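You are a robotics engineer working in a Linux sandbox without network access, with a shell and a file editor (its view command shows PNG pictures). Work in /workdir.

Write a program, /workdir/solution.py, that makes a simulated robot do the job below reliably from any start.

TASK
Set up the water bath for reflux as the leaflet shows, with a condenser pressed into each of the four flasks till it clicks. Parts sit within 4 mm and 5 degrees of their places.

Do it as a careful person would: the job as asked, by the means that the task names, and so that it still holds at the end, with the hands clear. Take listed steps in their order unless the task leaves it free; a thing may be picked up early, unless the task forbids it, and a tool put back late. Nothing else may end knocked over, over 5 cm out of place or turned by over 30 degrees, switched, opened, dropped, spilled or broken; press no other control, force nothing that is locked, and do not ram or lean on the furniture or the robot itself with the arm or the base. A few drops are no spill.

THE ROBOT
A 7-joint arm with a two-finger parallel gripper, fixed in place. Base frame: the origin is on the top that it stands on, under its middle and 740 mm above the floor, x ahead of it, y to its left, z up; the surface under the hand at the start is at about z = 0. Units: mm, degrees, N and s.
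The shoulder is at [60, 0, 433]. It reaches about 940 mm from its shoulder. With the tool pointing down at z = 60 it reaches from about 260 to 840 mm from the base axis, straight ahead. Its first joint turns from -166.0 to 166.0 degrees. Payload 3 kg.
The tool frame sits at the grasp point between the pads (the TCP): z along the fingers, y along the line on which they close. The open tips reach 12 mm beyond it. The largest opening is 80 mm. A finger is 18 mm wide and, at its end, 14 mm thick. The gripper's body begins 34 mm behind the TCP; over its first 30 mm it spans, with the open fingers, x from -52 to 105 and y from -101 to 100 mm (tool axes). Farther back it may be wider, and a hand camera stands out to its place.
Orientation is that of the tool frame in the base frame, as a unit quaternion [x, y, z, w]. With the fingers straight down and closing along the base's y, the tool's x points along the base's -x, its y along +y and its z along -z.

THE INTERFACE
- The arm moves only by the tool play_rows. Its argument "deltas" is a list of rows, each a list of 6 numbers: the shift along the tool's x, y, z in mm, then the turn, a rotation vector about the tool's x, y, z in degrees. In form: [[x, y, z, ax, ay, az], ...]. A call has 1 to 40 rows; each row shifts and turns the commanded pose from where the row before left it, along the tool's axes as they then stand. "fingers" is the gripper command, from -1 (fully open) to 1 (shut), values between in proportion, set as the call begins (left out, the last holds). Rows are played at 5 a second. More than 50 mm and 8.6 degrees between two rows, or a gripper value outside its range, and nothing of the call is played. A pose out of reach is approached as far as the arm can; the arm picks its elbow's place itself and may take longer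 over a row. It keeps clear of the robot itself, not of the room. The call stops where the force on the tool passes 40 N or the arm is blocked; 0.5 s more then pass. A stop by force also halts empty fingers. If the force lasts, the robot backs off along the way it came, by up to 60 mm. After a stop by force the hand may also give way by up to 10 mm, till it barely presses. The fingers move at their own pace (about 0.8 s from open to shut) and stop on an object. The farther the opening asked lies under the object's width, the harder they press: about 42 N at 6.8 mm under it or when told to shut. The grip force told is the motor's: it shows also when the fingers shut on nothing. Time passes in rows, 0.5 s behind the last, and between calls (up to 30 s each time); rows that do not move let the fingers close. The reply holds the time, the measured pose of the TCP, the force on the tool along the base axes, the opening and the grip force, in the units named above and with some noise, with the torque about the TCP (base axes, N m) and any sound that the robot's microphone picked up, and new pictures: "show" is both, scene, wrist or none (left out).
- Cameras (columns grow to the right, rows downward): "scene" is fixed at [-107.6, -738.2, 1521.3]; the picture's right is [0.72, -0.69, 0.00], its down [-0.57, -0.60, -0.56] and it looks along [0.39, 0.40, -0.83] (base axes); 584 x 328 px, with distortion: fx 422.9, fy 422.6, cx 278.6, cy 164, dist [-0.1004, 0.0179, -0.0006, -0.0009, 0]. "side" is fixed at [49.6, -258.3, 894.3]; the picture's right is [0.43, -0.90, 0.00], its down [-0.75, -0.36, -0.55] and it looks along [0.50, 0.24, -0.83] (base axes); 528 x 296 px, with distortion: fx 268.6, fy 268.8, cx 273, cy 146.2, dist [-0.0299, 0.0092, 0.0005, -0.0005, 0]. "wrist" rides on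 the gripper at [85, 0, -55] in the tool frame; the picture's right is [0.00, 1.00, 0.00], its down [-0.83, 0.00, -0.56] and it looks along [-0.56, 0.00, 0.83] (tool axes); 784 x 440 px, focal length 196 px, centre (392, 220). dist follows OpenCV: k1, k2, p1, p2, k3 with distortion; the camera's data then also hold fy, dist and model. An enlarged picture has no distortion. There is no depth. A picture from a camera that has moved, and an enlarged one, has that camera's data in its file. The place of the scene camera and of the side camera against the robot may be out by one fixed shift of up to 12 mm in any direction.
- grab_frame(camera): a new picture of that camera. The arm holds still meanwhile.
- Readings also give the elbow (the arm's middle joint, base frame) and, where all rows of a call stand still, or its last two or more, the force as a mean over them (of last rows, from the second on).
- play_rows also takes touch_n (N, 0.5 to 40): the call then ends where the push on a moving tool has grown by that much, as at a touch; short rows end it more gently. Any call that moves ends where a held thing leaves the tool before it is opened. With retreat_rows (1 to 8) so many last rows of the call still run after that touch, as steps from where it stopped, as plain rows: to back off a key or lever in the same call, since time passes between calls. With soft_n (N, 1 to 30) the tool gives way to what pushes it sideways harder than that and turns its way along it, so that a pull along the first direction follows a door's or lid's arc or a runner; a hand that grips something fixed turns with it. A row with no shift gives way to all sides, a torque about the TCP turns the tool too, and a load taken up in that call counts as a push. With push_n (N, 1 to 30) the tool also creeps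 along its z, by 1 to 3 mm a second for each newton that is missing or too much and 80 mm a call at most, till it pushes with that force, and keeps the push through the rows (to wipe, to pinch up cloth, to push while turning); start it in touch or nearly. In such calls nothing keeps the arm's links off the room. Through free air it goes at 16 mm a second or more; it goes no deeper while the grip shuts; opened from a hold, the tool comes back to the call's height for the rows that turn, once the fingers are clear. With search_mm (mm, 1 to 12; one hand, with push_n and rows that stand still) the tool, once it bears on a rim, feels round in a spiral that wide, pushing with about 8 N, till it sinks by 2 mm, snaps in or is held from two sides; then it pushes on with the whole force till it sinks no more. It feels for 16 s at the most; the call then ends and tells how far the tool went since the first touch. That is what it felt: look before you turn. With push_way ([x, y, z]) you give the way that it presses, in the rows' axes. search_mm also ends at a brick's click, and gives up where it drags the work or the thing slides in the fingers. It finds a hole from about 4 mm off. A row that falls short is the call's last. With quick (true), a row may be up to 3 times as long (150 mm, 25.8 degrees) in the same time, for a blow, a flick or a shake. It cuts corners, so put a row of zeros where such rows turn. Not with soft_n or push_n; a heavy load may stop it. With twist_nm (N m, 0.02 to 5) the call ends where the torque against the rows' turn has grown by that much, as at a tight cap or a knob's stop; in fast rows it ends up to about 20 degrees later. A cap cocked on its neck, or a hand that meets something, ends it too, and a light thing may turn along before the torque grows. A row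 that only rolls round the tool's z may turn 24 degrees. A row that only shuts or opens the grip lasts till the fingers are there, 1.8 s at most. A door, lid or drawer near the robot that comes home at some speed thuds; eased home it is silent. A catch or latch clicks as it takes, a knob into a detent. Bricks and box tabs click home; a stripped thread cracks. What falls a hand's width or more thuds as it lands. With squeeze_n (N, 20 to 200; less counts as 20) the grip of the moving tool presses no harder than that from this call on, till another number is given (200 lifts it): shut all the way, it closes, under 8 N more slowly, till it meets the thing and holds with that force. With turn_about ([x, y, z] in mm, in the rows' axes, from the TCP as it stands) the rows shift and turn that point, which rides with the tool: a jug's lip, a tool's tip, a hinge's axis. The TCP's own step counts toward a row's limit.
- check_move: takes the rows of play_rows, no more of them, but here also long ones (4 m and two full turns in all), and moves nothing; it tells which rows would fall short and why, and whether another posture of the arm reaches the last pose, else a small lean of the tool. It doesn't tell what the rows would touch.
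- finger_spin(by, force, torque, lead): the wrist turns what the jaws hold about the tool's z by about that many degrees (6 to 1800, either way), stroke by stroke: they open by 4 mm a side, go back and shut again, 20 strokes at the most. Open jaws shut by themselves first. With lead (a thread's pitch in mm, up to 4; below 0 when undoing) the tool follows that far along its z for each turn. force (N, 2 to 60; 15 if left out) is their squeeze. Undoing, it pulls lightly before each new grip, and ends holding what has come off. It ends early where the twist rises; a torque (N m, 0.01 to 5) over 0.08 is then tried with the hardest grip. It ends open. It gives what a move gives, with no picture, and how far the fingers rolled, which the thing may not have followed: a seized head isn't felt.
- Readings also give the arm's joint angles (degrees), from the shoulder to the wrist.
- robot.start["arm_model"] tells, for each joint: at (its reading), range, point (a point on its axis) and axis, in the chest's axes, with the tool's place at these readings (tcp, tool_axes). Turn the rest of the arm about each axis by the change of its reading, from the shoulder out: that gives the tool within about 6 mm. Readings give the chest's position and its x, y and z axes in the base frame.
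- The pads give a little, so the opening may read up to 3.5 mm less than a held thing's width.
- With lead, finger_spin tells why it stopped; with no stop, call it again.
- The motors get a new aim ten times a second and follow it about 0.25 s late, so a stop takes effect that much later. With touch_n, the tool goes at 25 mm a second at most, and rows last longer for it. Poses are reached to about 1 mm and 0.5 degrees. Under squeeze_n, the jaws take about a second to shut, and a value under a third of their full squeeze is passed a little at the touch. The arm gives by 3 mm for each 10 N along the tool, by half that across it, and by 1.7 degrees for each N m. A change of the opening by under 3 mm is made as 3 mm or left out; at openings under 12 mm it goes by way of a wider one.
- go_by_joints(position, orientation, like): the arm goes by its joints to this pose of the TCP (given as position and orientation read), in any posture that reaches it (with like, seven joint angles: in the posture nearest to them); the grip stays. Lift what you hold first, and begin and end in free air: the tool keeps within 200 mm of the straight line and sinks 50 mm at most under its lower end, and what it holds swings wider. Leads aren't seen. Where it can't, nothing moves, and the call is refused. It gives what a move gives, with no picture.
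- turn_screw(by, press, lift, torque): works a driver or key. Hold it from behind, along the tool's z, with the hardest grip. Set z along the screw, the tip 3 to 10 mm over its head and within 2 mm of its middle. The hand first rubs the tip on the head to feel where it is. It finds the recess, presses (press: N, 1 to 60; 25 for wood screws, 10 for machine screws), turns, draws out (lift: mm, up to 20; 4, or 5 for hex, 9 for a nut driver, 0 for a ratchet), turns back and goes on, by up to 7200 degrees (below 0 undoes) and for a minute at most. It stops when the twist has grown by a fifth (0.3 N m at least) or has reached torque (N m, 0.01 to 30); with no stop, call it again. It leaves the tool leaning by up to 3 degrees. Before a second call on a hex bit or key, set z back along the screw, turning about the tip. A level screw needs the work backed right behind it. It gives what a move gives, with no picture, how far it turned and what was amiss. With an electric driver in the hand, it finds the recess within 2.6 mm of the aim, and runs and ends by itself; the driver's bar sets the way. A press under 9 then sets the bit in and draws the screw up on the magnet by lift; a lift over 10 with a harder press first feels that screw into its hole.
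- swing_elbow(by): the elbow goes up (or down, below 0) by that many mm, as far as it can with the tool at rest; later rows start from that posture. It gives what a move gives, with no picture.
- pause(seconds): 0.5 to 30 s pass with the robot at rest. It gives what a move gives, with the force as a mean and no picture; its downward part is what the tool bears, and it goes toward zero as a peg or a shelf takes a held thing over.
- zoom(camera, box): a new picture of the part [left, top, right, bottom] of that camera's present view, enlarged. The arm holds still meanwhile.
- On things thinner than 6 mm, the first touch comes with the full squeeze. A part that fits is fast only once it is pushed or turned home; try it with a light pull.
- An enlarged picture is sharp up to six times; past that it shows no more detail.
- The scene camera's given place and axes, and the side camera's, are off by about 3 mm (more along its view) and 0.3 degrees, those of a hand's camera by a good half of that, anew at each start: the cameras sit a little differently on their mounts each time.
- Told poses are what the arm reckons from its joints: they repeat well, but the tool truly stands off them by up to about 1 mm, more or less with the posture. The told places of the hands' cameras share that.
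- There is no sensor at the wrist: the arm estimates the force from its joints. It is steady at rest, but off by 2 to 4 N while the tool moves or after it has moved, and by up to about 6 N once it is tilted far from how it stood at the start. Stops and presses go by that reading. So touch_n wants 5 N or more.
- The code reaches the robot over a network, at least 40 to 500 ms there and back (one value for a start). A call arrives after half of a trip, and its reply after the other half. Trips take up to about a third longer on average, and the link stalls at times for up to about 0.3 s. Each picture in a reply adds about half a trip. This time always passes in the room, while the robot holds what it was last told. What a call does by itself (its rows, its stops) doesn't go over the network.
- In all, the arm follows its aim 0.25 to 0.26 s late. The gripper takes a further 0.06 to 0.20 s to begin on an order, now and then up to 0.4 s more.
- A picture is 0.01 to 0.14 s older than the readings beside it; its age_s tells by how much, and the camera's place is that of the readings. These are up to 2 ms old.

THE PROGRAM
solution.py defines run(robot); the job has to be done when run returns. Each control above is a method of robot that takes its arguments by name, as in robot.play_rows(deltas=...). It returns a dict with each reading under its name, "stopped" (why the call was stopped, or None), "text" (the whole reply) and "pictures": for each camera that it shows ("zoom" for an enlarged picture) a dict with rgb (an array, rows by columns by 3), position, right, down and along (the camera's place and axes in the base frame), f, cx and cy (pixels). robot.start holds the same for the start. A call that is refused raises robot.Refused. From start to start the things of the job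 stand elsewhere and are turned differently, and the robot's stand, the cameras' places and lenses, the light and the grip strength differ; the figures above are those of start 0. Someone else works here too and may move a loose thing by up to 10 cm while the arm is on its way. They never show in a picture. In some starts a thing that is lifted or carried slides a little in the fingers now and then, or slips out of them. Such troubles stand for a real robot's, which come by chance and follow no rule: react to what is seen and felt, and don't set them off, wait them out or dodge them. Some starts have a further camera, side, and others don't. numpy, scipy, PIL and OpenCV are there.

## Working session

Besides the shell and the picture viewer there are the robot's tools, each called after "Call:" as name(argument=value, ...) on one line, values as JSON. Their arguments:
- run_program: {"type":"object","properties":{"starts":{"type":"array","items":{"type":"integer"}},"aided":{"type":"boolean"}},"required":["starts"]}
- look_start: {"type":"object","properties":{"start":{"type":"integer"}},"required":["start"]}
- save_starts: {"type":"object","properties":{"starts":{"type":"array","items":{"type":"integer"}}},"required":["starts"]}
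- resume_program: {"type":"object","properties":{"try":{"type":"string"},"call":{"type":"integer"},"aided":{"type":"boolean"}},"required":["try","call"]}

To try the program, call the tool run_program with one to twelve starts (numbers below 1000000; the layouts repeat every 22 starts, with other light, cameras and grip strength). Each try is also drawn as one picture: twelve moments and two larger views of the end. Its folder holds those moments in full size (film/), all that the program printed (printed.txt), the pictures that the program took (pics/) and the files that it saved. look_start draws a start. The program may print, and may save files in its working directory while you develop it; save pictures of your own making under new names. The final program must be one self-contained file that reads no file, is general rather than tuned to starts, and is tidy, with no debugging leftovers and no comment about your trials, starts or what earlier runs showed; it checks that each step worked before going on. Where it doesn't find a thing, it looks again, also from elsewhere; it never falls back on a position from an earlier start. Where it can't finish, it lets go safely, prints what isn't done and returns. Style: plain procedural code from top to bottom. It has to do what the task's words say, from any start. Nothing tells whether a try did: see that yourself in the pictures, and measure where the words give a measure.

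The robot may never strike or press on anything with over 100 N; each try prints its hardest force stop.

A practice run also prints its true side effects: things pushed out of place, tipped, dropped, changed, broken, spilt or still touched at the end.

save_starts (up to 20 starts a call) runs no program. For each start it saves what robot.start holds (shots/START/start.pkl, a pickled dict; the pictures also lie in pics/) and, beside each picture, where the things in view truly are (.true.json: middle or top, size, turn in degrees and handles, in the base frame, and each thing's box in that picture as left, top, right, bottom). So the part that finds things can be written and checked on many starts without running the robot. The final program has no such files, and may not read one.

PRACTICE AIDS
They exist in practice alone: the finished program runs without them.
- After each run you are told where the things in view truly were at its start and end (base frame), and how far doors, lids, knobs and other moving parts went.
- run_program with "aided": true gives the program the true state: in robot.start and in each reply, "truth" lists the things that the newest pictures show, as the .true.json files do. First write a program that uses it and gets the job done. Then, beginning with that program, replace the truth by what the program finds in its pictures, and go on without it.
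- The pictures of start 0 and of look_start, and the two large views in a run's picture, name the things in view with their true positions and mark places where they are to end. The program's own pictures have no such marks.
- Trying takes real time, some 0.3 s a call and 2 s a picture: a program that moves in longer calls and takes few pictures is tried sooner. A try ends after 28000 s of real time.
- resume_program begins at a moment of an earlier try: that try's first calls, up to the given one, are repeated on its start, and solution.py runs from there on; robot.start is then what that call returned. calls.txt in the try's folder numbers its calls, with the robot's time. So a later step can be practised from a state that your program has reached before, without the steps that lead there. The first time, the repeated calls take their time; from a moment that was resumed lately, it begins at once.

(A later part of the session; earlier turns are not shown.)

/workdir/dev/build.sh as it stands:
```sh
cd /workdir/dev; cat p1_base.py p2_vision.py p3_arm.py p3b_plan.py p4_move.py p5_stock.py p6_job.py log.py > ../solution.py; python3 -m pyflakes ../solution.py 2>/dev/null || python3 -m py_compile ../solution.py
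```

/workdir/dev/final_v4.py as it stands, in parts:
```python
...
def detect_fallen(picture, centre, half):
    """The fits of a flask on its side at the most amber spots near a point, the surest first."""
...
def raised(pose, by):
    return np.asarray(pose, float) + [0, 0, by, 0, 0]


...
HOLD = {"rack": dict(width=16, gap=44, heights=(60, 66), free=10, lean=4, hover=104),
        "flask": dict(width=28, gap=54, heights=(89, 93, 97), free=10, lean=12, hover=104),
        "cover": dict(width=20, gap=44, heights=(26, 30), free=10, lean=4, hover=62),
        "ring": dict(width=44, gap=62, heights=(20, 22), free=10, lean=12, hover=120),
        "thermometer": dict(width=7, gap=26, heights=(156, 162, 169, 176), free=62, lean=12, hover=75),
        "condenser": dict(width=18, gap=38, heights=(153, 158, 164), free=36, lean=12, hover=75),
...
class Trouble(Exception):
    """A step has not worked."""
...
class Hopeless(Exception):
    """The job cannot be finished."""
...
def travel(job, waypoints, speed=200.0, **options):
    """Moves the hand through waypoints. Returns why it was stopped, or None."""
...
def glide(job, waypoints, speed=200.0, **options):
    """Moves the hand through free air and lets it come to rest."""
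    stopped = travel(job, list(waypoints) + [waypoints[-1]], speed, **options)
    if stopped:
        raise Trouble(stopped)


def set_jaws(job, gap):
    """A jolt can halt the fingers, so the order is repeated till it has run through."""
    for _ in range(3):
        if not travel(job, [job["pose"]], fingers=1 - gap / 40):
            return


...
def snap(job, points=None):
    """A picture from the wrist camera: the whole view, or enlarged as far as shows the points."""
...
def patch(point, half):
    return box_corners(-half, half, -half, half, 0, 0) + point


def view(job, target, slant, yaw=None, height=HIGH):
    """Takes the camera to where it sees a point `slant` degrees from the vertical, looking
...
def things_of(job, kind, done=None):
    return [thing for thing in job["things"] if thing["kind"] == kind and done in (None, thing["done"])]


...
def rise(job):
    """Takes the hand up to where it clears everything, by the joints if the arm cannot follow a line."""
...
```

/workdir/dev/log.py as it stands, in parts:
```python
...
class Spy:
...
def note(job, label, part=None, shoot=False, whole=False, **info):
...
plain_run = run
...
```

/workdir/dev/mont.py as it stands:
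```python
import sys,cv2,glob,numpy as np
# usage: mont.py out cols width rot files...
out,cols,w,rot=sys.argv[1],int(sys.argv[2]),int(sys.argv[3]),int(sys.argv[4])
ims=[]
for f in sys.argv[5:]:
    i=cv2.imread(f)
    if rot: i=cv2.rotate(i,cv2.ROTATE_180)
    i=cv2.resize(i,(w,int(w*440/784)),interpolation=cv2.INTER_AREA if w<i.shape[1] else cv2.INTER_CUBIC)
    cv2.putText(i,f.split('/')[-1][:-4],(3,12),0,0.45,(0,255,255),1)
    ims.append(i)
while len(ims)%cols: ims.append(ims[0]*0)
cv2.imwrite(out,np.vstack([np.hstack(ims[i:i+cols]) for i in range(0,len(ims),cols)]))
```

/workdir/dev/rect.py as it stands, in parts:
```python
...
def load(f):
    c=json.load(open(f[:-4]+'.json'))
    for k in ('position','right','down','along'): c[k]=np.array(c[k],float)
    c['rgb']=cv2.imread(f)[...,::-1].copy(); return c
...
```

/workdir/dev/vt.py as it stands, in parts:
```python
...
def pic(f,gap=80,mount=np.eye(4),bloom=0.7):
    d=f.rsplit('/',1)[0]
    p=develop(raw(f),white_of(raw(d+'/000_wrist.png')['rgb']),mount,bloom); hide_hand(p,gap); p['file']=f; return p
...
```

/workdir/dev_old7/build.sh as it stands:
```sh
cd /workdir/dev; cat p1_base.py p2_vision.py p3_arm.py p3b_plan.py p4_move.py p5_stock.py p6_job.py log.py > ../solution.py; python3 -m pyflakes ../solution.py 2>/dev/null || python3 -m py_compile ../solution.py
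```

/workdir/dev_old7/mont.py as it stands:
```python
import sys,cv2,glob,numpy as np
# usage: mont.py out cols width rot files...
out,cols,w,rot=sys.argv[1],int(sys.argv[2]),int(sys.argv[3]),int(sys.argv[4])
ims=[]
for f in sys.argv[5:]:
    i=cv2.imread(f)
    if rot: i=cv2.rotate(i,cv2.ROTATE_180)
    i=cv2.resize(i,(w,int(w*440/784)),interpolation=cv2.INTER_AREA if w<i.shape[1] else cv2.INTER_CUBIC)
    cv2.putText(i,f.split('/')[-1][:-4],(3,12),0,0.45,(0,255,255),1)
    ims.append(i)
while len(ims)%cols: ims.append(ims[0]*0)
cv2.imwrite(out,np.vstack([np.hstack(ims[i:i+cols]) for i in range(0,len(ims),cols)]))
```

View /workdir/runs/048_start144/film.png

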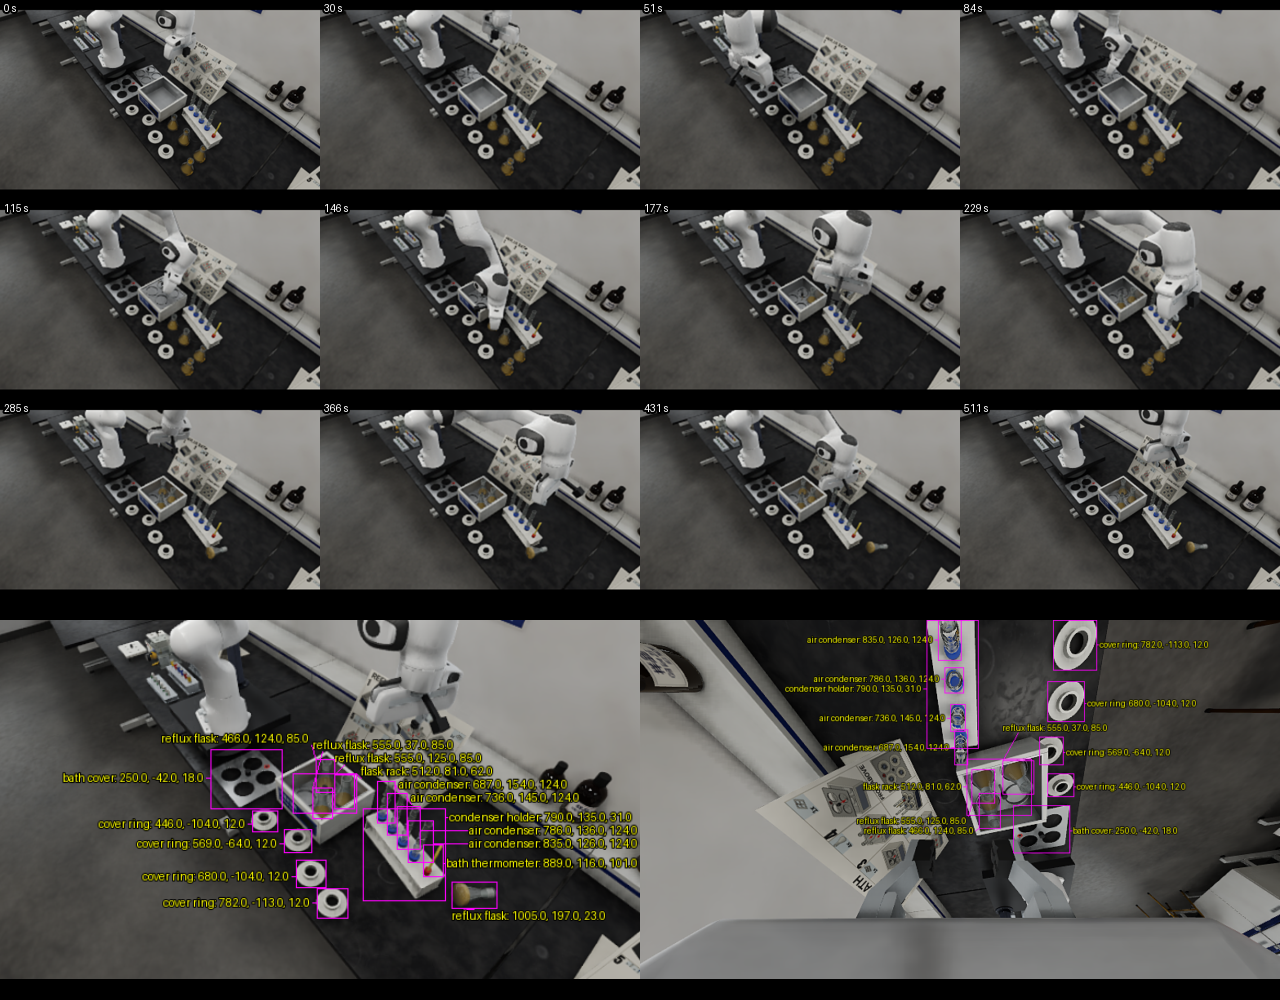

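```bash
cd /workdir; cat > solution.py <<'E'
def run(robot):
    s = robot.start
    print(s['text'][:900])
    for i in range(2):
        r = robot.grab_frame(camera='wrist')
        t = r.get('truth'); t = t['things'] if isinstance(t, dict) else t
        print(r.get('time'), [(x['centre'], x['tilt'], x['yaw']) for x in t if 'reflux' in x['name'] and x['centre'][0] > 800])
        robot.pause(seconds=1)
E
```

```text
(no output)
```

Call:
resume_program(try="048_start144", call=135, aided=true)

```text
start 144: the program ran to its end; ended at 245 s after 4 calls; force stops 0; side effects: none; picture: runs/049_start144/film.png
truly, at the start (base frame, mm): flask rack middle [238.0, 176.0, 36.0], turned -7.0 degrees; bath cover middle [250.0, -42.0, 18.0], turned 0.0 degrees; reflux flask middle [688.0, 17.0, 55.0], turned -168.0 degrees; cover ring middle [446.0, -104.0, 12.0], turned 175.0 degrees; reflux flask middle [793.0, 5.0, 55.0], turned -173.0 degrees; cover ring middle [569.0, -64.0, 12.0], turned 171.0 degrees; reflux flask middle [910.0, 3.0, 55.0], turned -175.0 degrees; cover ring middle [680.0, -104.0, 12.0], turned 177.0 degrees; reflux flask middle [916.0, -90.0, 55.0], turned -179.0 degrees; cover ring middle [782.0, -113.0, 12.0], turned -175.0 degrees; bath thermometer middle [889.0, 116.0, 101.0], turned 169.0 degrees; air condenser middle [687.0, 155.0, 124.0], turned 169.0 degrees; air condenser middle [736.0, 145.0, 124.0], turned 169.0 degrees; air condenser middle [786.0, 136.0, 124.0], turned 169.0 degrees; air condenser middle [835.0, 126.0, 124.0], turned 169.0 degrees; leaflet middle [504.0, 413.0, 133.0], turned 0.0 degrees
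truly, at the end (base frame, mm): flask rack middle [512.0, 81.0, 62.0], turned 0.0 degrees; bath cover middle [250.0, -42.0, 18.0], turned 0.0 degrees; reflux flask middle [555.0, 125.0, 85.0], turned -155.0 degrees; cover ring middle [446.0, -104.0, 12.0], turned 175.0 degrees; reflux flask middle [555.0, 37.0, 85.0], turned 177.0 degrees; cover ring middle [569.0, -64.0, 12.0], turned 171.0 degrees; reflux flask middle [951.0, 92.0, 24.0], turned 153.0 degrees; cover ring middle [680.0, -104.0, 12.0], turned 177.0 degrees; reflux flask middle [916.0, -90.0, 55.0], turned -179.0 degrees; cover ring middle [782.0, -113.0, 12.0], turned -175.0 degrees; bath thermometer middle [889.0, 116.0, 101.0], turned 169.0 degrees; air condenser middle [687.0, 155.0, 124.0], turned 169.0 degrees; air condenser middle [736.0, 145.0, 124.0], turned 169.0 degrees; air condenser middle [786.0, 136.0, 124.0], turned 169.0 degrees; air condenser middle [835.0, 126.0, 124.0], turned 169.0 degrees; condenser holder middle [790.0, 135.0, 31.0], turned -11.0 degrees
time: 241.0
position: [907.5, 3.4, 209.9]
orientation: [-0.027, 0.979, 0.005, 0.201]
contact_force: [0.2, 0.9, -1.1]
moment: [-0.1, -0.2, -0.37]
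finger_gap: 0.0
gripper_force: 31.4
joint angles: [0.5, 62.6, -0.5, 60.4, 2.8, 33.9, -4.9]
elbow: [377.9, 2.0, 505.0]
joints allow a turn about the tool's z of: [140.0, -220.0]
chest position: [0.0, -0.1, 433.0]
chest axes: [[1.0, 0.0, 0.0001], [0.0, 1.0, 0.0], [-0.0001, 0.0, 1.0]]
stopped in row 5: the held thing left the tool; the commanded pose is now the measured one
None [([950.0, 92.0, 24.0], 100, 154.0), ([916.0, -90.0, 55.0], 0, -179.0)]
None [([951.0, 92.0, 24.0], 100, 153.0), ([916.0, -90.0, 55.0], 0, -179.0)]
```

```bash
cd /workdir; cp dev/final_v4.py solution.py; cat dev/k8.py; cat dev/lay.py; cat dev/vt.py
```

```text
src=open('/workdir/dev/k7.py').read()
exec(src[:src.index("if sys.argv[1]=='real'")])
def can(rest,place,spots):
    for kind in FALLEN:
        if next(righting_plans(rest,dict(kind=kind,place=place),[(place@[0,0,55,1])[:3]*[1,1,0]]+spots),None): return kind
def rake(rest,place,spots,rng):
    bath=rest[0]['place']; out=''
    pose=np.r_[bath[:2,3],390,bearing(bath[:3,3]),7.]
    hold=np.linalg.inv(tool_frame(pose))@frame(pose[:3]-[0,0,156]); joints=postures(pose[None])[0][0]
    for k in range(5):
        c=can(rest,place,spots)
        if c: return out+' OK '+c
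        if k==4: return out+' FAIL'
        t=time.time(); way=push_way(rest,place,bath,hold,pose,joints); t=time.time()-t
        if way is None: return out+' NOPUSH(%.0fs)'%t
        a,b=[complex(*(tool_frame(p)@hold)[:2,3]) for p in way[1:3]]
        foot,axis=np.array(complex(*place[:2,3])),np.array(np.exp(1j*np.angle(complex(*place[:2,2]))))
        feet,axes,free=pushed(foot,axis,lambda p:np.full(p.shape,99.)); rods=feet+axes*TOUCHES[:,None]
        i,j=np.unravel_index((np.abs(rods-b)+0.01*np.abs(rods[:,:1]-a)).argmin(),rods.shape); f,x=feet[i,j],axes[i,j]
        place=lying(level_frame(f.real,f.imag,0,np.angle(x,deg=True)-90)@level_frame(0,10,0))
        out+=' [(%.0f,%.0f)a%.0f touch%d %d t%.0f => (%.0f,%.0f)a%.0f %.0fs]'%(foot.real,foot.imag,np.angle(axis,deg=True),i,STROKES[j],way[1][4],f.real,f.imag,np.angle(x,deg=True),t)
if sys.argv[1]=='real':
    for n,c,y in ((117%22,(956,-103),-162),(105%22,(152,-381),-69),(133%22,(693,737),-44)):
        th,rest,spots=scene(n)
        print(n,rake(rest,lying(level_frame(*c,0,y)@level_frame(0,-44,0)),spots,np.random.default_rng(0)),flush=True)
else:
  rng=np.random.default_rng(int(sys.argv[1])); pts=part_points('flask')
  for trial in range(int(sys.argv[2])):
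    n=rng.integers(22); th,rest,spots=scene(n)
    fl=[t for t in th if t['kind']=='flask']; f=fl[rng.integers(4)]; S=solids_of(rest)[1:]
    while 1:
        p=f['place']@level_frame(0,0,0,rng.uniform(0,360))@level_frame(rng.normal()*20,rng.uniform(-20,50),0)
        if clearance(carry_points(lying(p),pts)[None],S)[0]>0: break
    roll=rng.normal()*30
    for a in range(int(abs(roll))):
        q=p@level_frame(0,195,0,np.sign(roll))@level_frame(0,-195,0)
        if clearance(carry_points(lying(q),pts)[None],S)[0]<-2: break
        p=q
    if (np.linalg.inv(rest[0]['place'])@p)[1,3]<-250: continue
    print(n,'r%.0f'%radius_of((lying(p)@[0,0,35,1])[:3]),rake(rest,lying(p),spots,np.random.default_rng(trial)),flush=True)
# layouts from the saved truths
import json,glob,sys,time,pickle
src="".join(open(f"/workdir/dev/{p}.py").read() for p in "p1_base p2_vision p3_arm p3b_plan p4_move p5_stock p6_job".split())
exec(src)
np.set_printoptions(precision=1,suppress=True,linewidth=180)
KINDS={'air condenser':'condenser','bath cover':'cover','bath thermometer':'thermometer','cover ring':'ring','flask rack':'rack','reflux flask':'flask'}
def layout(s):
    seen=[]
    for f in sorted(glob.glob(f'/workdir/shots/{s}/pics/*.true.json')):
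        for t in json.load(open(f))['things']:
            if t['name'] in KINDS and not any(np.linalg.norm(np.subtract(t['centre'],u['centre']))<8 for u in seen): seen.append(t)
    return seen
import json,glob,pickle,sys
exec(open('/workdir/dev/p1_base.py').read()); exec(open('/workdir/dev/p2_vision.py').read()); exec(open('/workdir/dev/p3_arm.py').read()); exec(open('/workdir/dev/p3b_plan.py').read())
np.set_printoptions(precision=2,suppress=True,linewidth=180)
def raw(f):
    c=json.load(open(f[:-4]+'.json')); c['rgb']=cv2.imread(f)[...,::-1].copy(); return c
def pic(f,gap=80,mount=np.eye(4),bloom=0.7):
    d=f.rsplit('/',1)[0]
    p=develop(raw(f),white_of(raw(d+'/000_wrist.png')['rgb']),mount,bloom); hide_hand(p,gap); p['file']=f; return p
def draw(p,kind,place,crop=True,size=360,span=1.2,mask=False):
    im=cv2.imread(p['file']) if 'file' in p else p['bgr'].copy()
    if mask: im[p['hidden']>0]//=2
    e=find_edges(p,kind,place,span)
    if e is None: return np.zeros((size,size,3),np.uint8)
    px=project(p,carry_points(place,e['points']))[0]
    lo,hi=px.min(0),px.max(0); c=(lo+hi)/2; h=(hi-lo).max()*0.6+6; s=size/(2*h)
    M=np.array([[s,0,size/2-s*c[0]],[0,s,size/2-s*c[1]]])
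    im=cv2.warpAffine(im,M,(size,size),flags=cv2.INTER_CUBIC)
    ok=agreement(p,place,e)
    for q,o in zip(px,ok):
        u=(M@[q[0],q[1],1]*16).astype(int); cv2.circle(im,(int(u[0]),int(u[1])),20,(0,255,0) if o>.5 else (0,0,255),-1,cv2.LINE_AA,4)
    return im
def grid(ims,cols):
    ims=list(ims)
    while len(ims)%cols: ims.append(ims[0]*0)
    return np.vstack([np.hstack(ims[i:i+cols]) for i in range(0,len(ims),cols)])
def label(im,t):
    cv2.putText(im,t,(3,13),0,0.45,(0,255,255),1,cv2.LINE_AA); return im
def logs(d): return pickle.load(open(f'/workdir/runs/{d}/log.pkl','rb'))
def lpic(e):
    r=dict(e['raw']); bgr=cv2.imdecode(r['rgb'],1); r['rgb']=bgr[...,::-1]
    p=develop(r,e['white'],e['mount'],e['bloom']); hide_hand(p,e['reply']['finger_gap']); p['bgr']=bgr; return p
NAMES = {'condenser': 'air condenser', 'cover': 'bath cover', 'thermometer': 'bath thermometer', 'ring': 'cover ring', 'rack': 'flask rack', 'flask': 'reflux flask', 'neck': 'reflux flask', 'belly': 'reflux flask'}
def truths(e): 
    t=e['truth']; return (t['things'] if isinstance(t,dict) else t) or []
def middle(kind,place): return (place@[0,0,SOLIDS[kind][-1][5]/2,1])[:3]
def nearest(e,kind,place):
    c=[t for t in truths(e) if t['name']==NAMES[kind]]
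    return min(c,key=lambda t:np.linalg.norm(middle(kind,place)-t['centre'])) if c else None
def others(e): return solids_of([t for t in e['things'] if t['kind']!='leaflet' and not (t['kind']==e['part']['kind'] and np.allclose(t['place'],e['part']['place']))])
```

```bash
cd /workdir; for f in runs/0*/log.txt; do grep -H -B2 -A1 "stop:.*left the tool" $f | cut -c1-190 | sed 's/runs\///; s/\/log.txt//' ; done | head -90; cat dev/k7.py | head -30
```

```text
015_start35- 35   69s hover rack true[51, -821, 36] tilt0 err[-0.4, -1.4, -0.0] yawerr -0.1 lean 0.0 moved[-0.6, -0.1, 0.0] score=0.75 shown=0.86
015_start35- 38   76s grip rack true[51, -821, 36] tilt0 err[-0.4, -1.5, 0.2] yawerr 0.4 lean 0.2 gap 16.0 F[0.0, -1.0, 1.0] lag[-0.1, -0.0, 0.2]
015_start35:   stop: 40 play_rows stopped in row 3: the held thing left the tool; the commanded pose is now the measured one
015_start35- 41   78s TROUBLE rack true[51, -820, 36] tilt0 err[-0.4, -2.4, -0.0] yawerr -0.1 gap 0.0 F[-1.0, 0.0, 1.0] lag[0.0, 0.0, 0.0] text=stopped in row 3: the held thing 
016_start46- 56  103s hover rack true[308, 192, 36] tilt0 err[1.5, 0.0, 0.0] yawerr -0.1 lean 0.0 moved[3.0, -2.0, 0.0] score=0.85 shown=0.96
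016_start46- 59  108s grip rack true[308, 192, 36] tilt0 err[1.3, -0.1, -0.1] yawerr -0.0 lean 0.0 gap 15.4 F[-4.0, 0.0, -0.0] lag[-0.1, -0.1, -0.2]
016_start46:   stop: 61 play_rows stopped in row 11: the held thing left the tool; the commanded pose is now the measured one
016_start46- 62  112s TROUBLE rack true[301, 249, 40] tilt1 err[8.5, -57.0, -4.0] yawerr 3.9 gap 0.0 F[-0.0, 1.0, 1.0] lag[0.0, 0.0, 0.0] text=stopped in row 11: the held thing 
016_start48- 38   67s hover rack true[308, -34, 36] tilt0 err[0.9, -1.6, -0.0] yawerr 0.3 lean 0.0 moved[-0.2, -0.5, 0.0] score=0.89 shown=0.95
016_start48- 41   73s grip rack true[308, -34, 36] tilt0 err[0.9, -1.5, -0.0] yawerr 0.3 lean 0.0 gap 15.5 F[-0.0, 0.0, 2.0] lag[-0.2, 0.1, 0.3]
016_start48:   stop: 43 play_rows stopped in row 10: the held thing left the tool; the commanded pose is now the measured one
016_start48- 44   76s TROUBLE rack true[294, 39, 41] tilt1 err[14.9, -74.6, -5.0] yawerr 22.3 gap 0.0 F[-2.0, 0.0, -0.0] lag[0.0, 0.0, 0.0] text=stopped in row 10: the held thin
--
016_start48- 54  101s hover rack true[292, 37, 36] tilt0 err[0.9, -1.2, 0.0] yawerr 0.1 lean 0.0 moved[-0.3, -0.9, 0.0] score=0.9 shown=0.96
016_start48- 57  107s grip rack true[292, 37, 36] tilt0 err[0.8, -1.2, -0.0] yawerr 0.1 lean 0.0 gap 15.5 F[2.0, 0.0, 2.0] lag[0.1, 0.2, -0.7]
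016_start48:   stop: 59 play_rows stopped in row 14: the held thing left the tool; the commanded pose is now the measured one
016_start48- 60  111s TROUBLE rack true[299, 53, 40] tilt2 err[-6.1, -17.2, -4.0] yawerr -10.9 gap 0.0 F[0.0, 0.0, 2.0] lag[0.0, 0.0, 0.0] text=stopped in row 14: the held thing
--
016_start48- 70  133s hover rack true[297, 51, 36] tilt0 err[-0.1, -1.0, 0.0] yawerr 0.2 lean 0.0 moved[-0.9, -0.3, 0.0] score=0.91 shown=0.98
016_start48- 73  138s grip rack true[297, 51, 36] tilt0 err[-0.2, -1.2, -0.3] yawerr 0.2 lean 0.0 gap 15.8 F[-0.0, 1.0, 0.0] lag[0.1, -0.1, -0.6]
016_start48:   stop: 75 play_rows stopped in row 14: the held thing left the tool; the commanded pose is now the measured one
016_start48- 76  143s TROUBLE rack true[485, -41, 108] tilt112 err[-188.1, 91.0, -72.0] yawerr 18.2 gap 0.0 F[-0.0, 1.0, 0.0] lag[0.0, 0.0, 0.0] text=stopped in row 14: the held
019_start48-171  291s hover cover true[216, -252, 18] tilt0 err[0.4, -1.2, 0.0] yawerr -0.5 lean 0.0 moved[-1.1, 0.4, 0.0] score=1.0
019_start48-174  297s grip cover true[216, -252, 18] tilt0 err[0.6, -1.2, -0.0] yawerr -0.4 lean 0.2 gap 19.8 F[-0.0, 2.0, 1.0] lag[0.1, -0.4, 0.1]
019_start48:   stop: 177 play_rows stopped in row 3: the held thing left the tool; the commanded pose is now the measured one
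019_start48-178  301s TROUBLE cover true[216, -254, 18] tilt0 err[0.4, 0.8, 0.0] yawerr 0.5 gap 0.0 F[-1.0, 1.0, 2.0] lag[0.0, 0.0, 0.0] text=stopped in row 3: the held thing le
019_start60-149  277s hover flask true[921, 6, 55] tilt0 err[-0.9, -0.6, 0.0] lean 0.0 moved[0.0, 0.3, 0.0] score=0.86
019_start60-152  283s grip flask true[921, 6, 55] tilt0 err[-0.8, -0.5, 0.1] lean 0.0 gap 27.9 F[0.0, 0.0, 0.0] lag[-0.0, -0.1, 0.6]
019_start60:   stop: 155 play_rows stopped in row 7: the held thing left the tool; the commanded pose is now the measured one
019_start60-    155 heard: thud
023_start68-317  538s hover thermometer true[886, 230, 101] tilt0 err[-0.3, -1.6, -0.5] lean 0.0 moved[0.6, -0.4, 0.0] score=0.95
023_start68-320  544s grip thermometer true[886, 230, 101] tilt0 err[-0.3, -1.7, -0.3] lean 0.0 gap 6.7 F[0.0, 0.0, -0.0] lag[-0.3, -0.1, -0.1]
023_start68:   stop: 322 play_rows stopped in row 8: the held thing left the tool; the commanded pose is now the measured one
023_start68-323  547s TROUBLE thermometer true[886, 229, 101] tilt1 err[-0.3, -0.6, -0.5] gap 0.0 F[-0.0, 1.0, 1.0] lag[0.0, 0.0, 0.0] text=stopped in row 8: the held thing left
023_start72-226  418s hover ring true[552, -84, 12] tilt0 err[-0.1, -0.9, -0.5] lean 0.0 moved[-0.2, 0.2, 0.0] score=0.99
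023_start72-229  425s grip ring true[552, -84, 12] tilt0 err[-0.3, -0.9, -0.5] lean 0.1 gap 43.0 F[1.0, -0.0, 1.0] lag[-0.0, 0.2, -0.6]
023_start72:   stop: 232 play_rows stopped in row 4: the held thing left the tool; the commanded pose is now the measured one
023_start72-233  428s TROUBLE ring true[546, -84, 12] tilt0 err[5.9, -0.9, -0.5] gap 0.0 F[1.0, 0.0, -0.0] lag[0.0, 0.0, 0.0] text=stopped in row 4: the held thing left the tool
--
023_start72-243  444s hover ring true[681, -50, 12] tilt0 err[-0.3, -0.3, -0.5] lean 0.0 moved[-0.5, 0.3, 0.0] score=0.98
023_start72-246  450s grip ring true[681, -50, 12] tilt0 err[-0.5, -0.3, -0.5] lean 0.0 gap 43.3 F[0.0, 1.0, 1.0] lag[-0.3, -0.5, -0.6]
023_start72:   stop: 249 play_rows stopped in row 4: the held thing left the tool; the commanded pose is now the measured one
023_start72-250  453s TROUBLE ring true[677, -50, 12] tilt0 err[3.7, -0.3, -0.5] gap 13.9 F[2.0, -0.0, 2.0] lag[0.0, 0.0, 0.0] text=stopped in row 4: the held thing left the too
--
023_start72-315  556s hover ring true[546, -84, 12] tilt0 err[0.6, -1.1, -0.5] lean 0.0 moved[0.2, 0.9, 0.0] score=0.98
023_start72-318  562s grip ring true[546, -84, 12] tilt0 err[0.5, -1.1, -0.5] lean 0.1 gap 43.0 F[0.0, 1.0, 1.0] lag[-0.0, 0.1, -0.5]
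023_start72:   stop: 321 play_rows stopped in row 4: the held thing left the tool; the commanded pose is now the measured one
023_start72-322  566s TROUBLE ring true[551, -84, 12] tilt0 err[-4.4, -1.1, -0.5] gap 9.2 F[0.0, 0.0, 0.0] lag[0.0, 0.0, 0.0] text=stopped in row 4: the held thing left the tool
023_start75-171  306s hover cover true[246, -46, 18] tilt0 err[-1.0, 0.2, -0.0] yawerr -0.4 lean 0.0 moved[-0.9, 0.2, 0.0] score=0.92
023_start75-174  311s grip cover true[246, -46, 18] tilt0 err[-0.9, 0.3, 0.0] yawerr -0.4 lean 0.1 gap 19.5 F[1.0, 2.0, -1.0] lag[0.1, -0.0, 0.5]
023_start75:   stop: 178 play_rows stopped in row 3: the held thing left the tool; the commanded pose is now the measured one
023_start75-179  316s TROUBLE cover true[253, -48, 18] tilt0 err[-8.0, 2.2, -0.0] yawerr -0.4 gap 0.0 F[0.0, 2.0, -2.0] lag[0.0, 0.0, 0.0] text=stopped in row 3: the held thing 
025_start69- 35   75s hover rack true[257, 181, 36] tilt0 err[0.1, 0.5, 0.0] yawerr -0.5 lean 0.0 moved[-0.3, -0.5, 0.0] score=0.91
025_start69- 38   82s grip rack true[257, 181, 36] tilt0 err[0.2, 0.4, 0.1] yawerr -0.5 lean 0.0 gap 15.7 F[-1.0, 3.0, 4.0] lag[0.3, -0.0, -0.0]
025_start69:   stop: 41 play_rows stopped in row 2: the held thing left the tool; the commanded pose is now the measured one
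025_start69- 42   86s TROUBLE rack true[256, 181, 36] tilt0 err[1.1, 0.5, 0.0] yawerr -0.5 gap 0.0 F[-1.0, 1.0, 0.0] lag[0.0, 0.0, 0.0] text=stopped in row 2: the held thing lef
035_start11- 76  138s hover flask true[162, -392, 55] tilt0 err[-0.5, 0.4, 0.0] lean 0.0 moved[-1.1, -0.1, 0.0] score=0.7
035_start11- 79  144s grip flask true[162, -392, 55] tilt0 err[-0.3, 0.4, 0.1] lean 0.1 gap 28.1 F[0.0, 0.0, 0.0] lag[0.3, -0.2, -0.3]
035_start11:   stop: 81 play_rows stopped in row 5: the held thing left the tool; the commanded pose is now the measured one
035_start11-    81 heard: thud
exec(open('/workdir/dev/q1.py').read())
def solve(rest,place,spots):
    out=''
    for step in range(3):
        for kind in FALLEN:
            t=time.time(); fl=dict(kind=kind,place=place)
            p=next(righting_plans(rest,fl,[(place@[0,0,55,1])[:3]*[1,1,0]]+spots),None); t=time.time()-t
            if p: break
        else: return out+' NONE(%.0fs)'%t
        e=p['across'][-1]
        out+=' %s y%.0f t%.0f h%.0f -> r%.0f y%.0f t%.0f %s(%.0fs);'%(kind,p['start'][3]-bearing(p['start']),p['start'][4],p['grip'][2],radius_of(e),e[3]-bearing(e),e[4],'UP' if lean_of(p['goal'])<45 else 'lie',t)
        place=p['goal']
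        if lean_of(place)<45: return out
    return out+' LOOP'
def scene(n):
    bath,th=world(n)
    spots=[t['place'][:3,3]*[1,1,0] for t in th if t['kind'] in('flask','rack')]
    rest=[t for t in th if t['kind'] not in('flask','rack')]+[dict(kind='flask',place=bath@level_frame(*s,30)) for s in SEATS[:3]]
    return th,rest,spots
if sys.argv[1]=='real':
    for n,c,y in ((103%22,(637,-27),160),(105%22,(152,-381),-69)):
        th,rest,spots=scene(n)
        print(n,solve(rest,lying(level_frame(*c,0,y)@level_frame(0,-44,0)),spots),flush=True)
else:
  rng=np.random.default_rng(int(sys.argv[1])); pts=part_points('flask')
  for trial in range(int(sys.argv[2])):
    n=rng.integers(22); th,rest,spots=scene(n)
    fl=[t for t in th if t['kind']=='flask']; f=fl[rng.integers(4)]; S=solids_of(rest)[1:]
    while 1:
        p=f['place']@level_frame(0,0,0,rng.uniform(0,360))@level_frame(rng.normal()*20,rng.uniform(-20,50),0)
```

```bash
cd /workdir; cat > solution.py <<'E'
def run(robot):
    s = robot.start
    print(s['text'][:900])
    r = robot.grab_frame(camera='wrist')
    t = r.get('truth'); t = t['things'] if isinstance(t, dict) else t
    print([(x['centre'], x['tilt'], x['yaw']) for x in t if 'bath cover' in x['name']])
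E
```

```text
(no output)
```

Call:
resume_program(try="048_start145", call=176, aided=true)

```text
start 145: the program ran to its end; ended at 332 s after 1 calls; force stops 0; side effects: none; picture: runs/050_start145/film.png
truly, at the start (base frame, mm): flask rack middle [51.0, -821.0, 36.0], turned 86.0 degrees; bath cover middle [274.0, -796.0, 18.0], turned 96.0 degrees; reflux flask middle [236.0, -378.0, 55.0], turned -62.0 degrees; cover ring middle [341.0, -611.0, 12.0], turned -97.0 degrees; reflux flask middle [215.0, -262.0, 55.0], turned -101.0 degrees; cover ring middle [345.0, -492.0, 12.0], turned -72.0 degrees; reflux flask middle [220.0, -119.0, 55.0], turned -98.0 degrees; cover ring middle [355.0, -368.0, 12.0], turned -84.0 degrees; reflux flask middle [355.0, -126.0, 55.0], turned -69.0 degrees; cover ring middle [341.0, -242.0, 12.0], turned -81.0 degrees; bath thermometer middle [104.0, -184.0, 101.0], turned -113.0 degrees; air condenser middle [25.0, -373.0, 124.0], turned -113.0 degrees; air condenser middle [44.0, -327.0, 124.0], turned -113.0 degrees; air condenser middle [64.0, -281.0, 124.0], turned -113.0 degrees; air condenser middle [83.0, -235.0, 124.0], turned -113.0 degrees; leaflet middle [-164.0, -526.0, 133.0], turned 91.0 degrees
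truly, at the end (base frame, mm): flask rack middle [170.0, -541.0, 62.0], turned 90.0 degrees; bath cover middle [176.0, -554.0, 124.0], turned 91.0 degrees; reflux flask middle [215.0, -584.0, 85.0], turned -118.0 degrees; cover ring middle [341.0, -611.0, 12.0], turned -97.0 degrees; reflux flask middle [216.0, -498.0, 85.0], turned -84.0 degrees; cover ring middle [345.0, -492.0, 12.0], turned -72.0 degrees; reflux flask middle [128.0, -497.0, 85.0], turned 102.0 degrees; cover ring middle [355.0, -368.0, 12.0], turned -84.0 degrees; reflux flask middle [127.0, -585.0, 85.0], turned -129.0 degrees; cover ring middle [341.0, -242.0, 12.0], turned -81.0 degrees; bath thermometer middle [104.0, -184.0, 101.0], turned -113.0 degrees; air condenser middle [25.0, -373.0, 124.0], turned -113.0 degrees; air condenser middle [44.0, -327.0, 124.0], turned -113.0 degrees; air condenser middle [64.0, -281.0, 124.0], turned -113.0 degrees; air condenser middle [83.0, -235.0, 124.0], turned -113.0 degrees; condenser holder middle [66.0, -276.0, 31.0], turned 67.0 degrees
time: 331.4
position: [169.6, -539.2, 200.0]
orientation: [0.696, 0.698, -0.115, 0.12]
contact_force: [0.0, -1.4, -1.2]
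moment: [0.13, -0.12, 0.13]
finger_gap: 0.0
gripper_force: 27.5
joint angles: [-67.2, 21.2, -10.7, 138.8, -2.6, 1.6, 15.8]
elbow: [119.0, -181.0, 698.0]
joints allow a turn about the tool's z of: [160.0, -270.0]
chest position: [-0.1, -0.0, 432.9]
chest axes: [[1.0, 0.0, 0.0], [0.0, 1.0, 0.0], [0.0, 0.0, 1.0]]
stopped in row 12: the held thing left the tool; the commanded pose is now the measured one
[([176.0, -554.0, 124.0], 0, 91.0)]
```

```bash
cd /workdir; cp dev/final_v4.py solution.py; export OMP_NUM_THREADS=1; cat dev/q1.py | head -40; cat > dev/s1.py <<'E'
exec(open('/workdir/dev/vt.py').read())
for n,c in ((227,(950,90,0)),(231,(950,90,0)),(266,(1000,190,0)),(270,(1000,190,0))):
    p=pic('/workdir/runs/048_start144/pics/%d_zoom.png'%n,54)
    pl,s,sh=detect_fallen(p,np.array(c,float),120)[0]
    print(n,pl[:3,3],np.angle(complex(*pl[:2,2]),deg=True),s,sh)
E
python3 dev/s1.py; python3 dev/mont.py /tmp/m.png 2 640 0 runs/048_start144/pics/{231,270}_zoom.png
```

```text
__name__='x'
exec(open('/workdir/dev/c1.py').read())
exec(open('/workdir/dev/p3_arm.py').read()); exec(open('/workdir/dev/p3b_plan.py').read())
BATH={1:(304,417,45),18:(304,417,45),4:(510,-119,0),20:(510,-119,0),14:(510,-19,0),15:(510,131,0),11:(170,-540,90),13:(170,-540,90),17:(290,-474,135)}
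def world(n):
    T=truth(n); b=BATH.get(n,(510,81,0)); bath=level_frame(b[0],b[1],0,b[2])
    th=[{'kind':'bath','place':bath},{'kind':'leaflet','place':bath}]
    for k,q,yw in T:
        if k=='holder': continue
        th.append({'kind':k,'place':level_frame(q[0],q[1],{'condenser':36,'thermometer':10}.get(k,0),yw),'set':False})
        if k=='thermometer': th.append({'kind':'holder','place':level_frame(q[0],q[1],0,yw+180)@level_frame(-100,0,0)})
    return bath,th
for n in map(int,sys.argv[1:]) if 'q1' in sys.argv[0] else ():
    bath,th=world(n); out=f'{n}:'
    seats=sorted(SEATS,key=lambda s:-radius_of((bath@level_frame(*s,0))[:3,3]))
    for kind,goals in (('rack',[(0,0,26)]),('flask',[(*s,30) for s in seats]),('cover',[(0,0,99)]),('ring',[(*s,103.5) for s in seats]),('thermometer',[(*PORT,57)]),('condenser',[(*s,114) for s in seats])):
        for g in goals:
            c=[t for t in th if t['kind']==kind and not t['set']]
            if not c: continue
            part=min(c,key=lambda t:abs(radius_of(t['place'][:3,3])-520)); goal=bath@level_frame(*g)
            t=time.time(); p=next(plans(th,part,goal),None); t=time.time()-t
            if p is None: out+=f' {kind[:2]}:NONE({t:.0f}s)'
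            elif abs(p['grip'][1])>0 or t>4 or len(p['across'])>4: out+=f" {kind[:2]}:c{p['cost']:.0f} y{p['grip'][0]-bearing(p['start']):.0f} t{p['grip'][1]:.0f} h{p['grip'][2]:.0f}/{p['grip'][3]:.0f} z{p['across'][-2][2]:.0f}{'A' if len(p['across'])>4 else ''}{'D' if len(p['down'])>2 else ''}q{p['joints'][[1,2,4]].round().astype(int).tolist()}({t:.0f}s)"
            else: out+=' '+kind[:2]
            part['place']=goal; part['set']=True
    print(out,flush=True)
227 [932.33  41.42  32.  ] 69.47642468395092 0.6791739464988785 1.0
231 [930.53  39.91  32.  ] 69.08693344965849 0.7158613483595655 1.0
266 [975.28 147.7   32.  ] 58.45538826125567 0.7937872731200758 1.0
270 [977.1  148.68  32.  ] 59.13921530598722 0.6639218843054204 1.0
```

View /tmp/m.png

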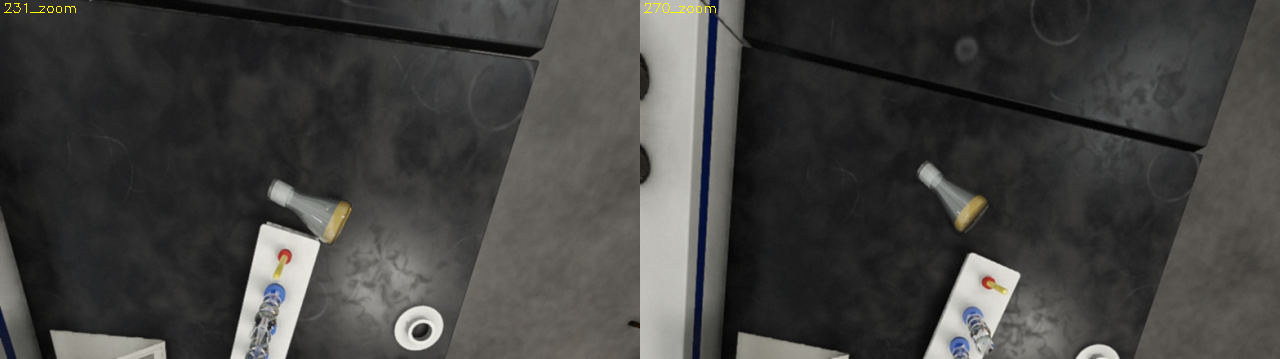

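```bash
cd /workdir; python3 -c "
import json
d=json.load(open('shots/0/pics/000_scene.true.json'));print(d.keys())
for t in d['things'][:4]: print(t)"; cat >> dev/log.py <<'E'


def dropping(robot, kinds, stop=True, lo=0.25):
    """Opens the jaws on the crossing, once for each part of some kinds."""
    global carry
    rng = np.random.default_rng(int(abs(robot.start['position'][0]) * 10 + abs(robot.start['position'][1]) * 1000))
    plain = carry
    wanted = list(kinds[rng.integers(len(kinds))])

    def carry(job, part, way, trail, stood):
        kind = part['kind']
        if (kind, len(things_of(job, kind, True))) not in wanted:
            return plain(job, part, way, trail, stood)
        wanted.remove((kind, len(things_of(job, kind, True))))
        plain(job, part, way[:-2], trail, stood)
        f = rng.uniform(lo, 1)
        at = way[-3] + f * (way[-2] - way[-3])
        glide(job, [at], 130)
        travel(job, [at + 0.05 * (way[-2] - way[-3])], 130, fingers=1 - (HOLD[kind]['width'] + 14) / 40)
        lost = job['tool'] @ part['hold']
        note(job, 'DROP', part, place=lost, f=f, shoot=True, whole=True)
        glide(job, [raised(job['pose'], 45)], 80)
        set_jaws(job, 0)
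        if stop:
            set_jaws(job, HOLD[kind]['gap'])
            rise(job)
            point = lost[:3, 3] * [1, 1, 0] + [0, 0, 60]
            for slant in (0, 24):
                view(job, point, slant)
                snap(job, patch(point, 200))
                note(job, 'sight', part, place=lost, slant=slant)
            raise Hopeless('dropped')
        raise Trouble('dropped')

    plain_run(Spy(robot))
E
sh dev/build.sh; echo "MODE = lambda robot: dropping(robot, [[('rack',0)],[('cover',0)]])" >> solution.py
```

```text
dict_keys(['time_s', 'things'])
{'name': 'flask rack', 'centre': [269.0, 175.0, 36.0], 'size': [192.0, 176.0, 72.0], 'yaw': -2.0, 'tilt': 0, 'foot_top_z': [0.0, 72.0], 'box': [170, 161, 223, 214]}
{'name': 'bath cover', 'centre': [273.0, -43.0, 18.0], 'size': [214.0, 198.0, 36.0], 'yaw': -2.0, 'tilt': 0, 'foot_top_z': [0.0, 36.0], 'box': [191, 187, 261, 251]}
{'name': 'reflux flask', 'centre': [705.0, 6.0, 55.0], 'size': [64.0, 64.0, 110.0], 'yaw': -179.0, 'tilt': 0, 'foot_top_z': [0.0, 110.0], 'box': [287, 134, 301, 157]}
{'name': 'cover ring', 'centre': [451.0, -82.0, 12.0], 'size': [78.0, 78.0, 23.0], 'yaw': 177.0, 'tilt': 0, 'foot_top_z': [0.0, 23.0], 'box': [256, 189, 275, 206]}
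```

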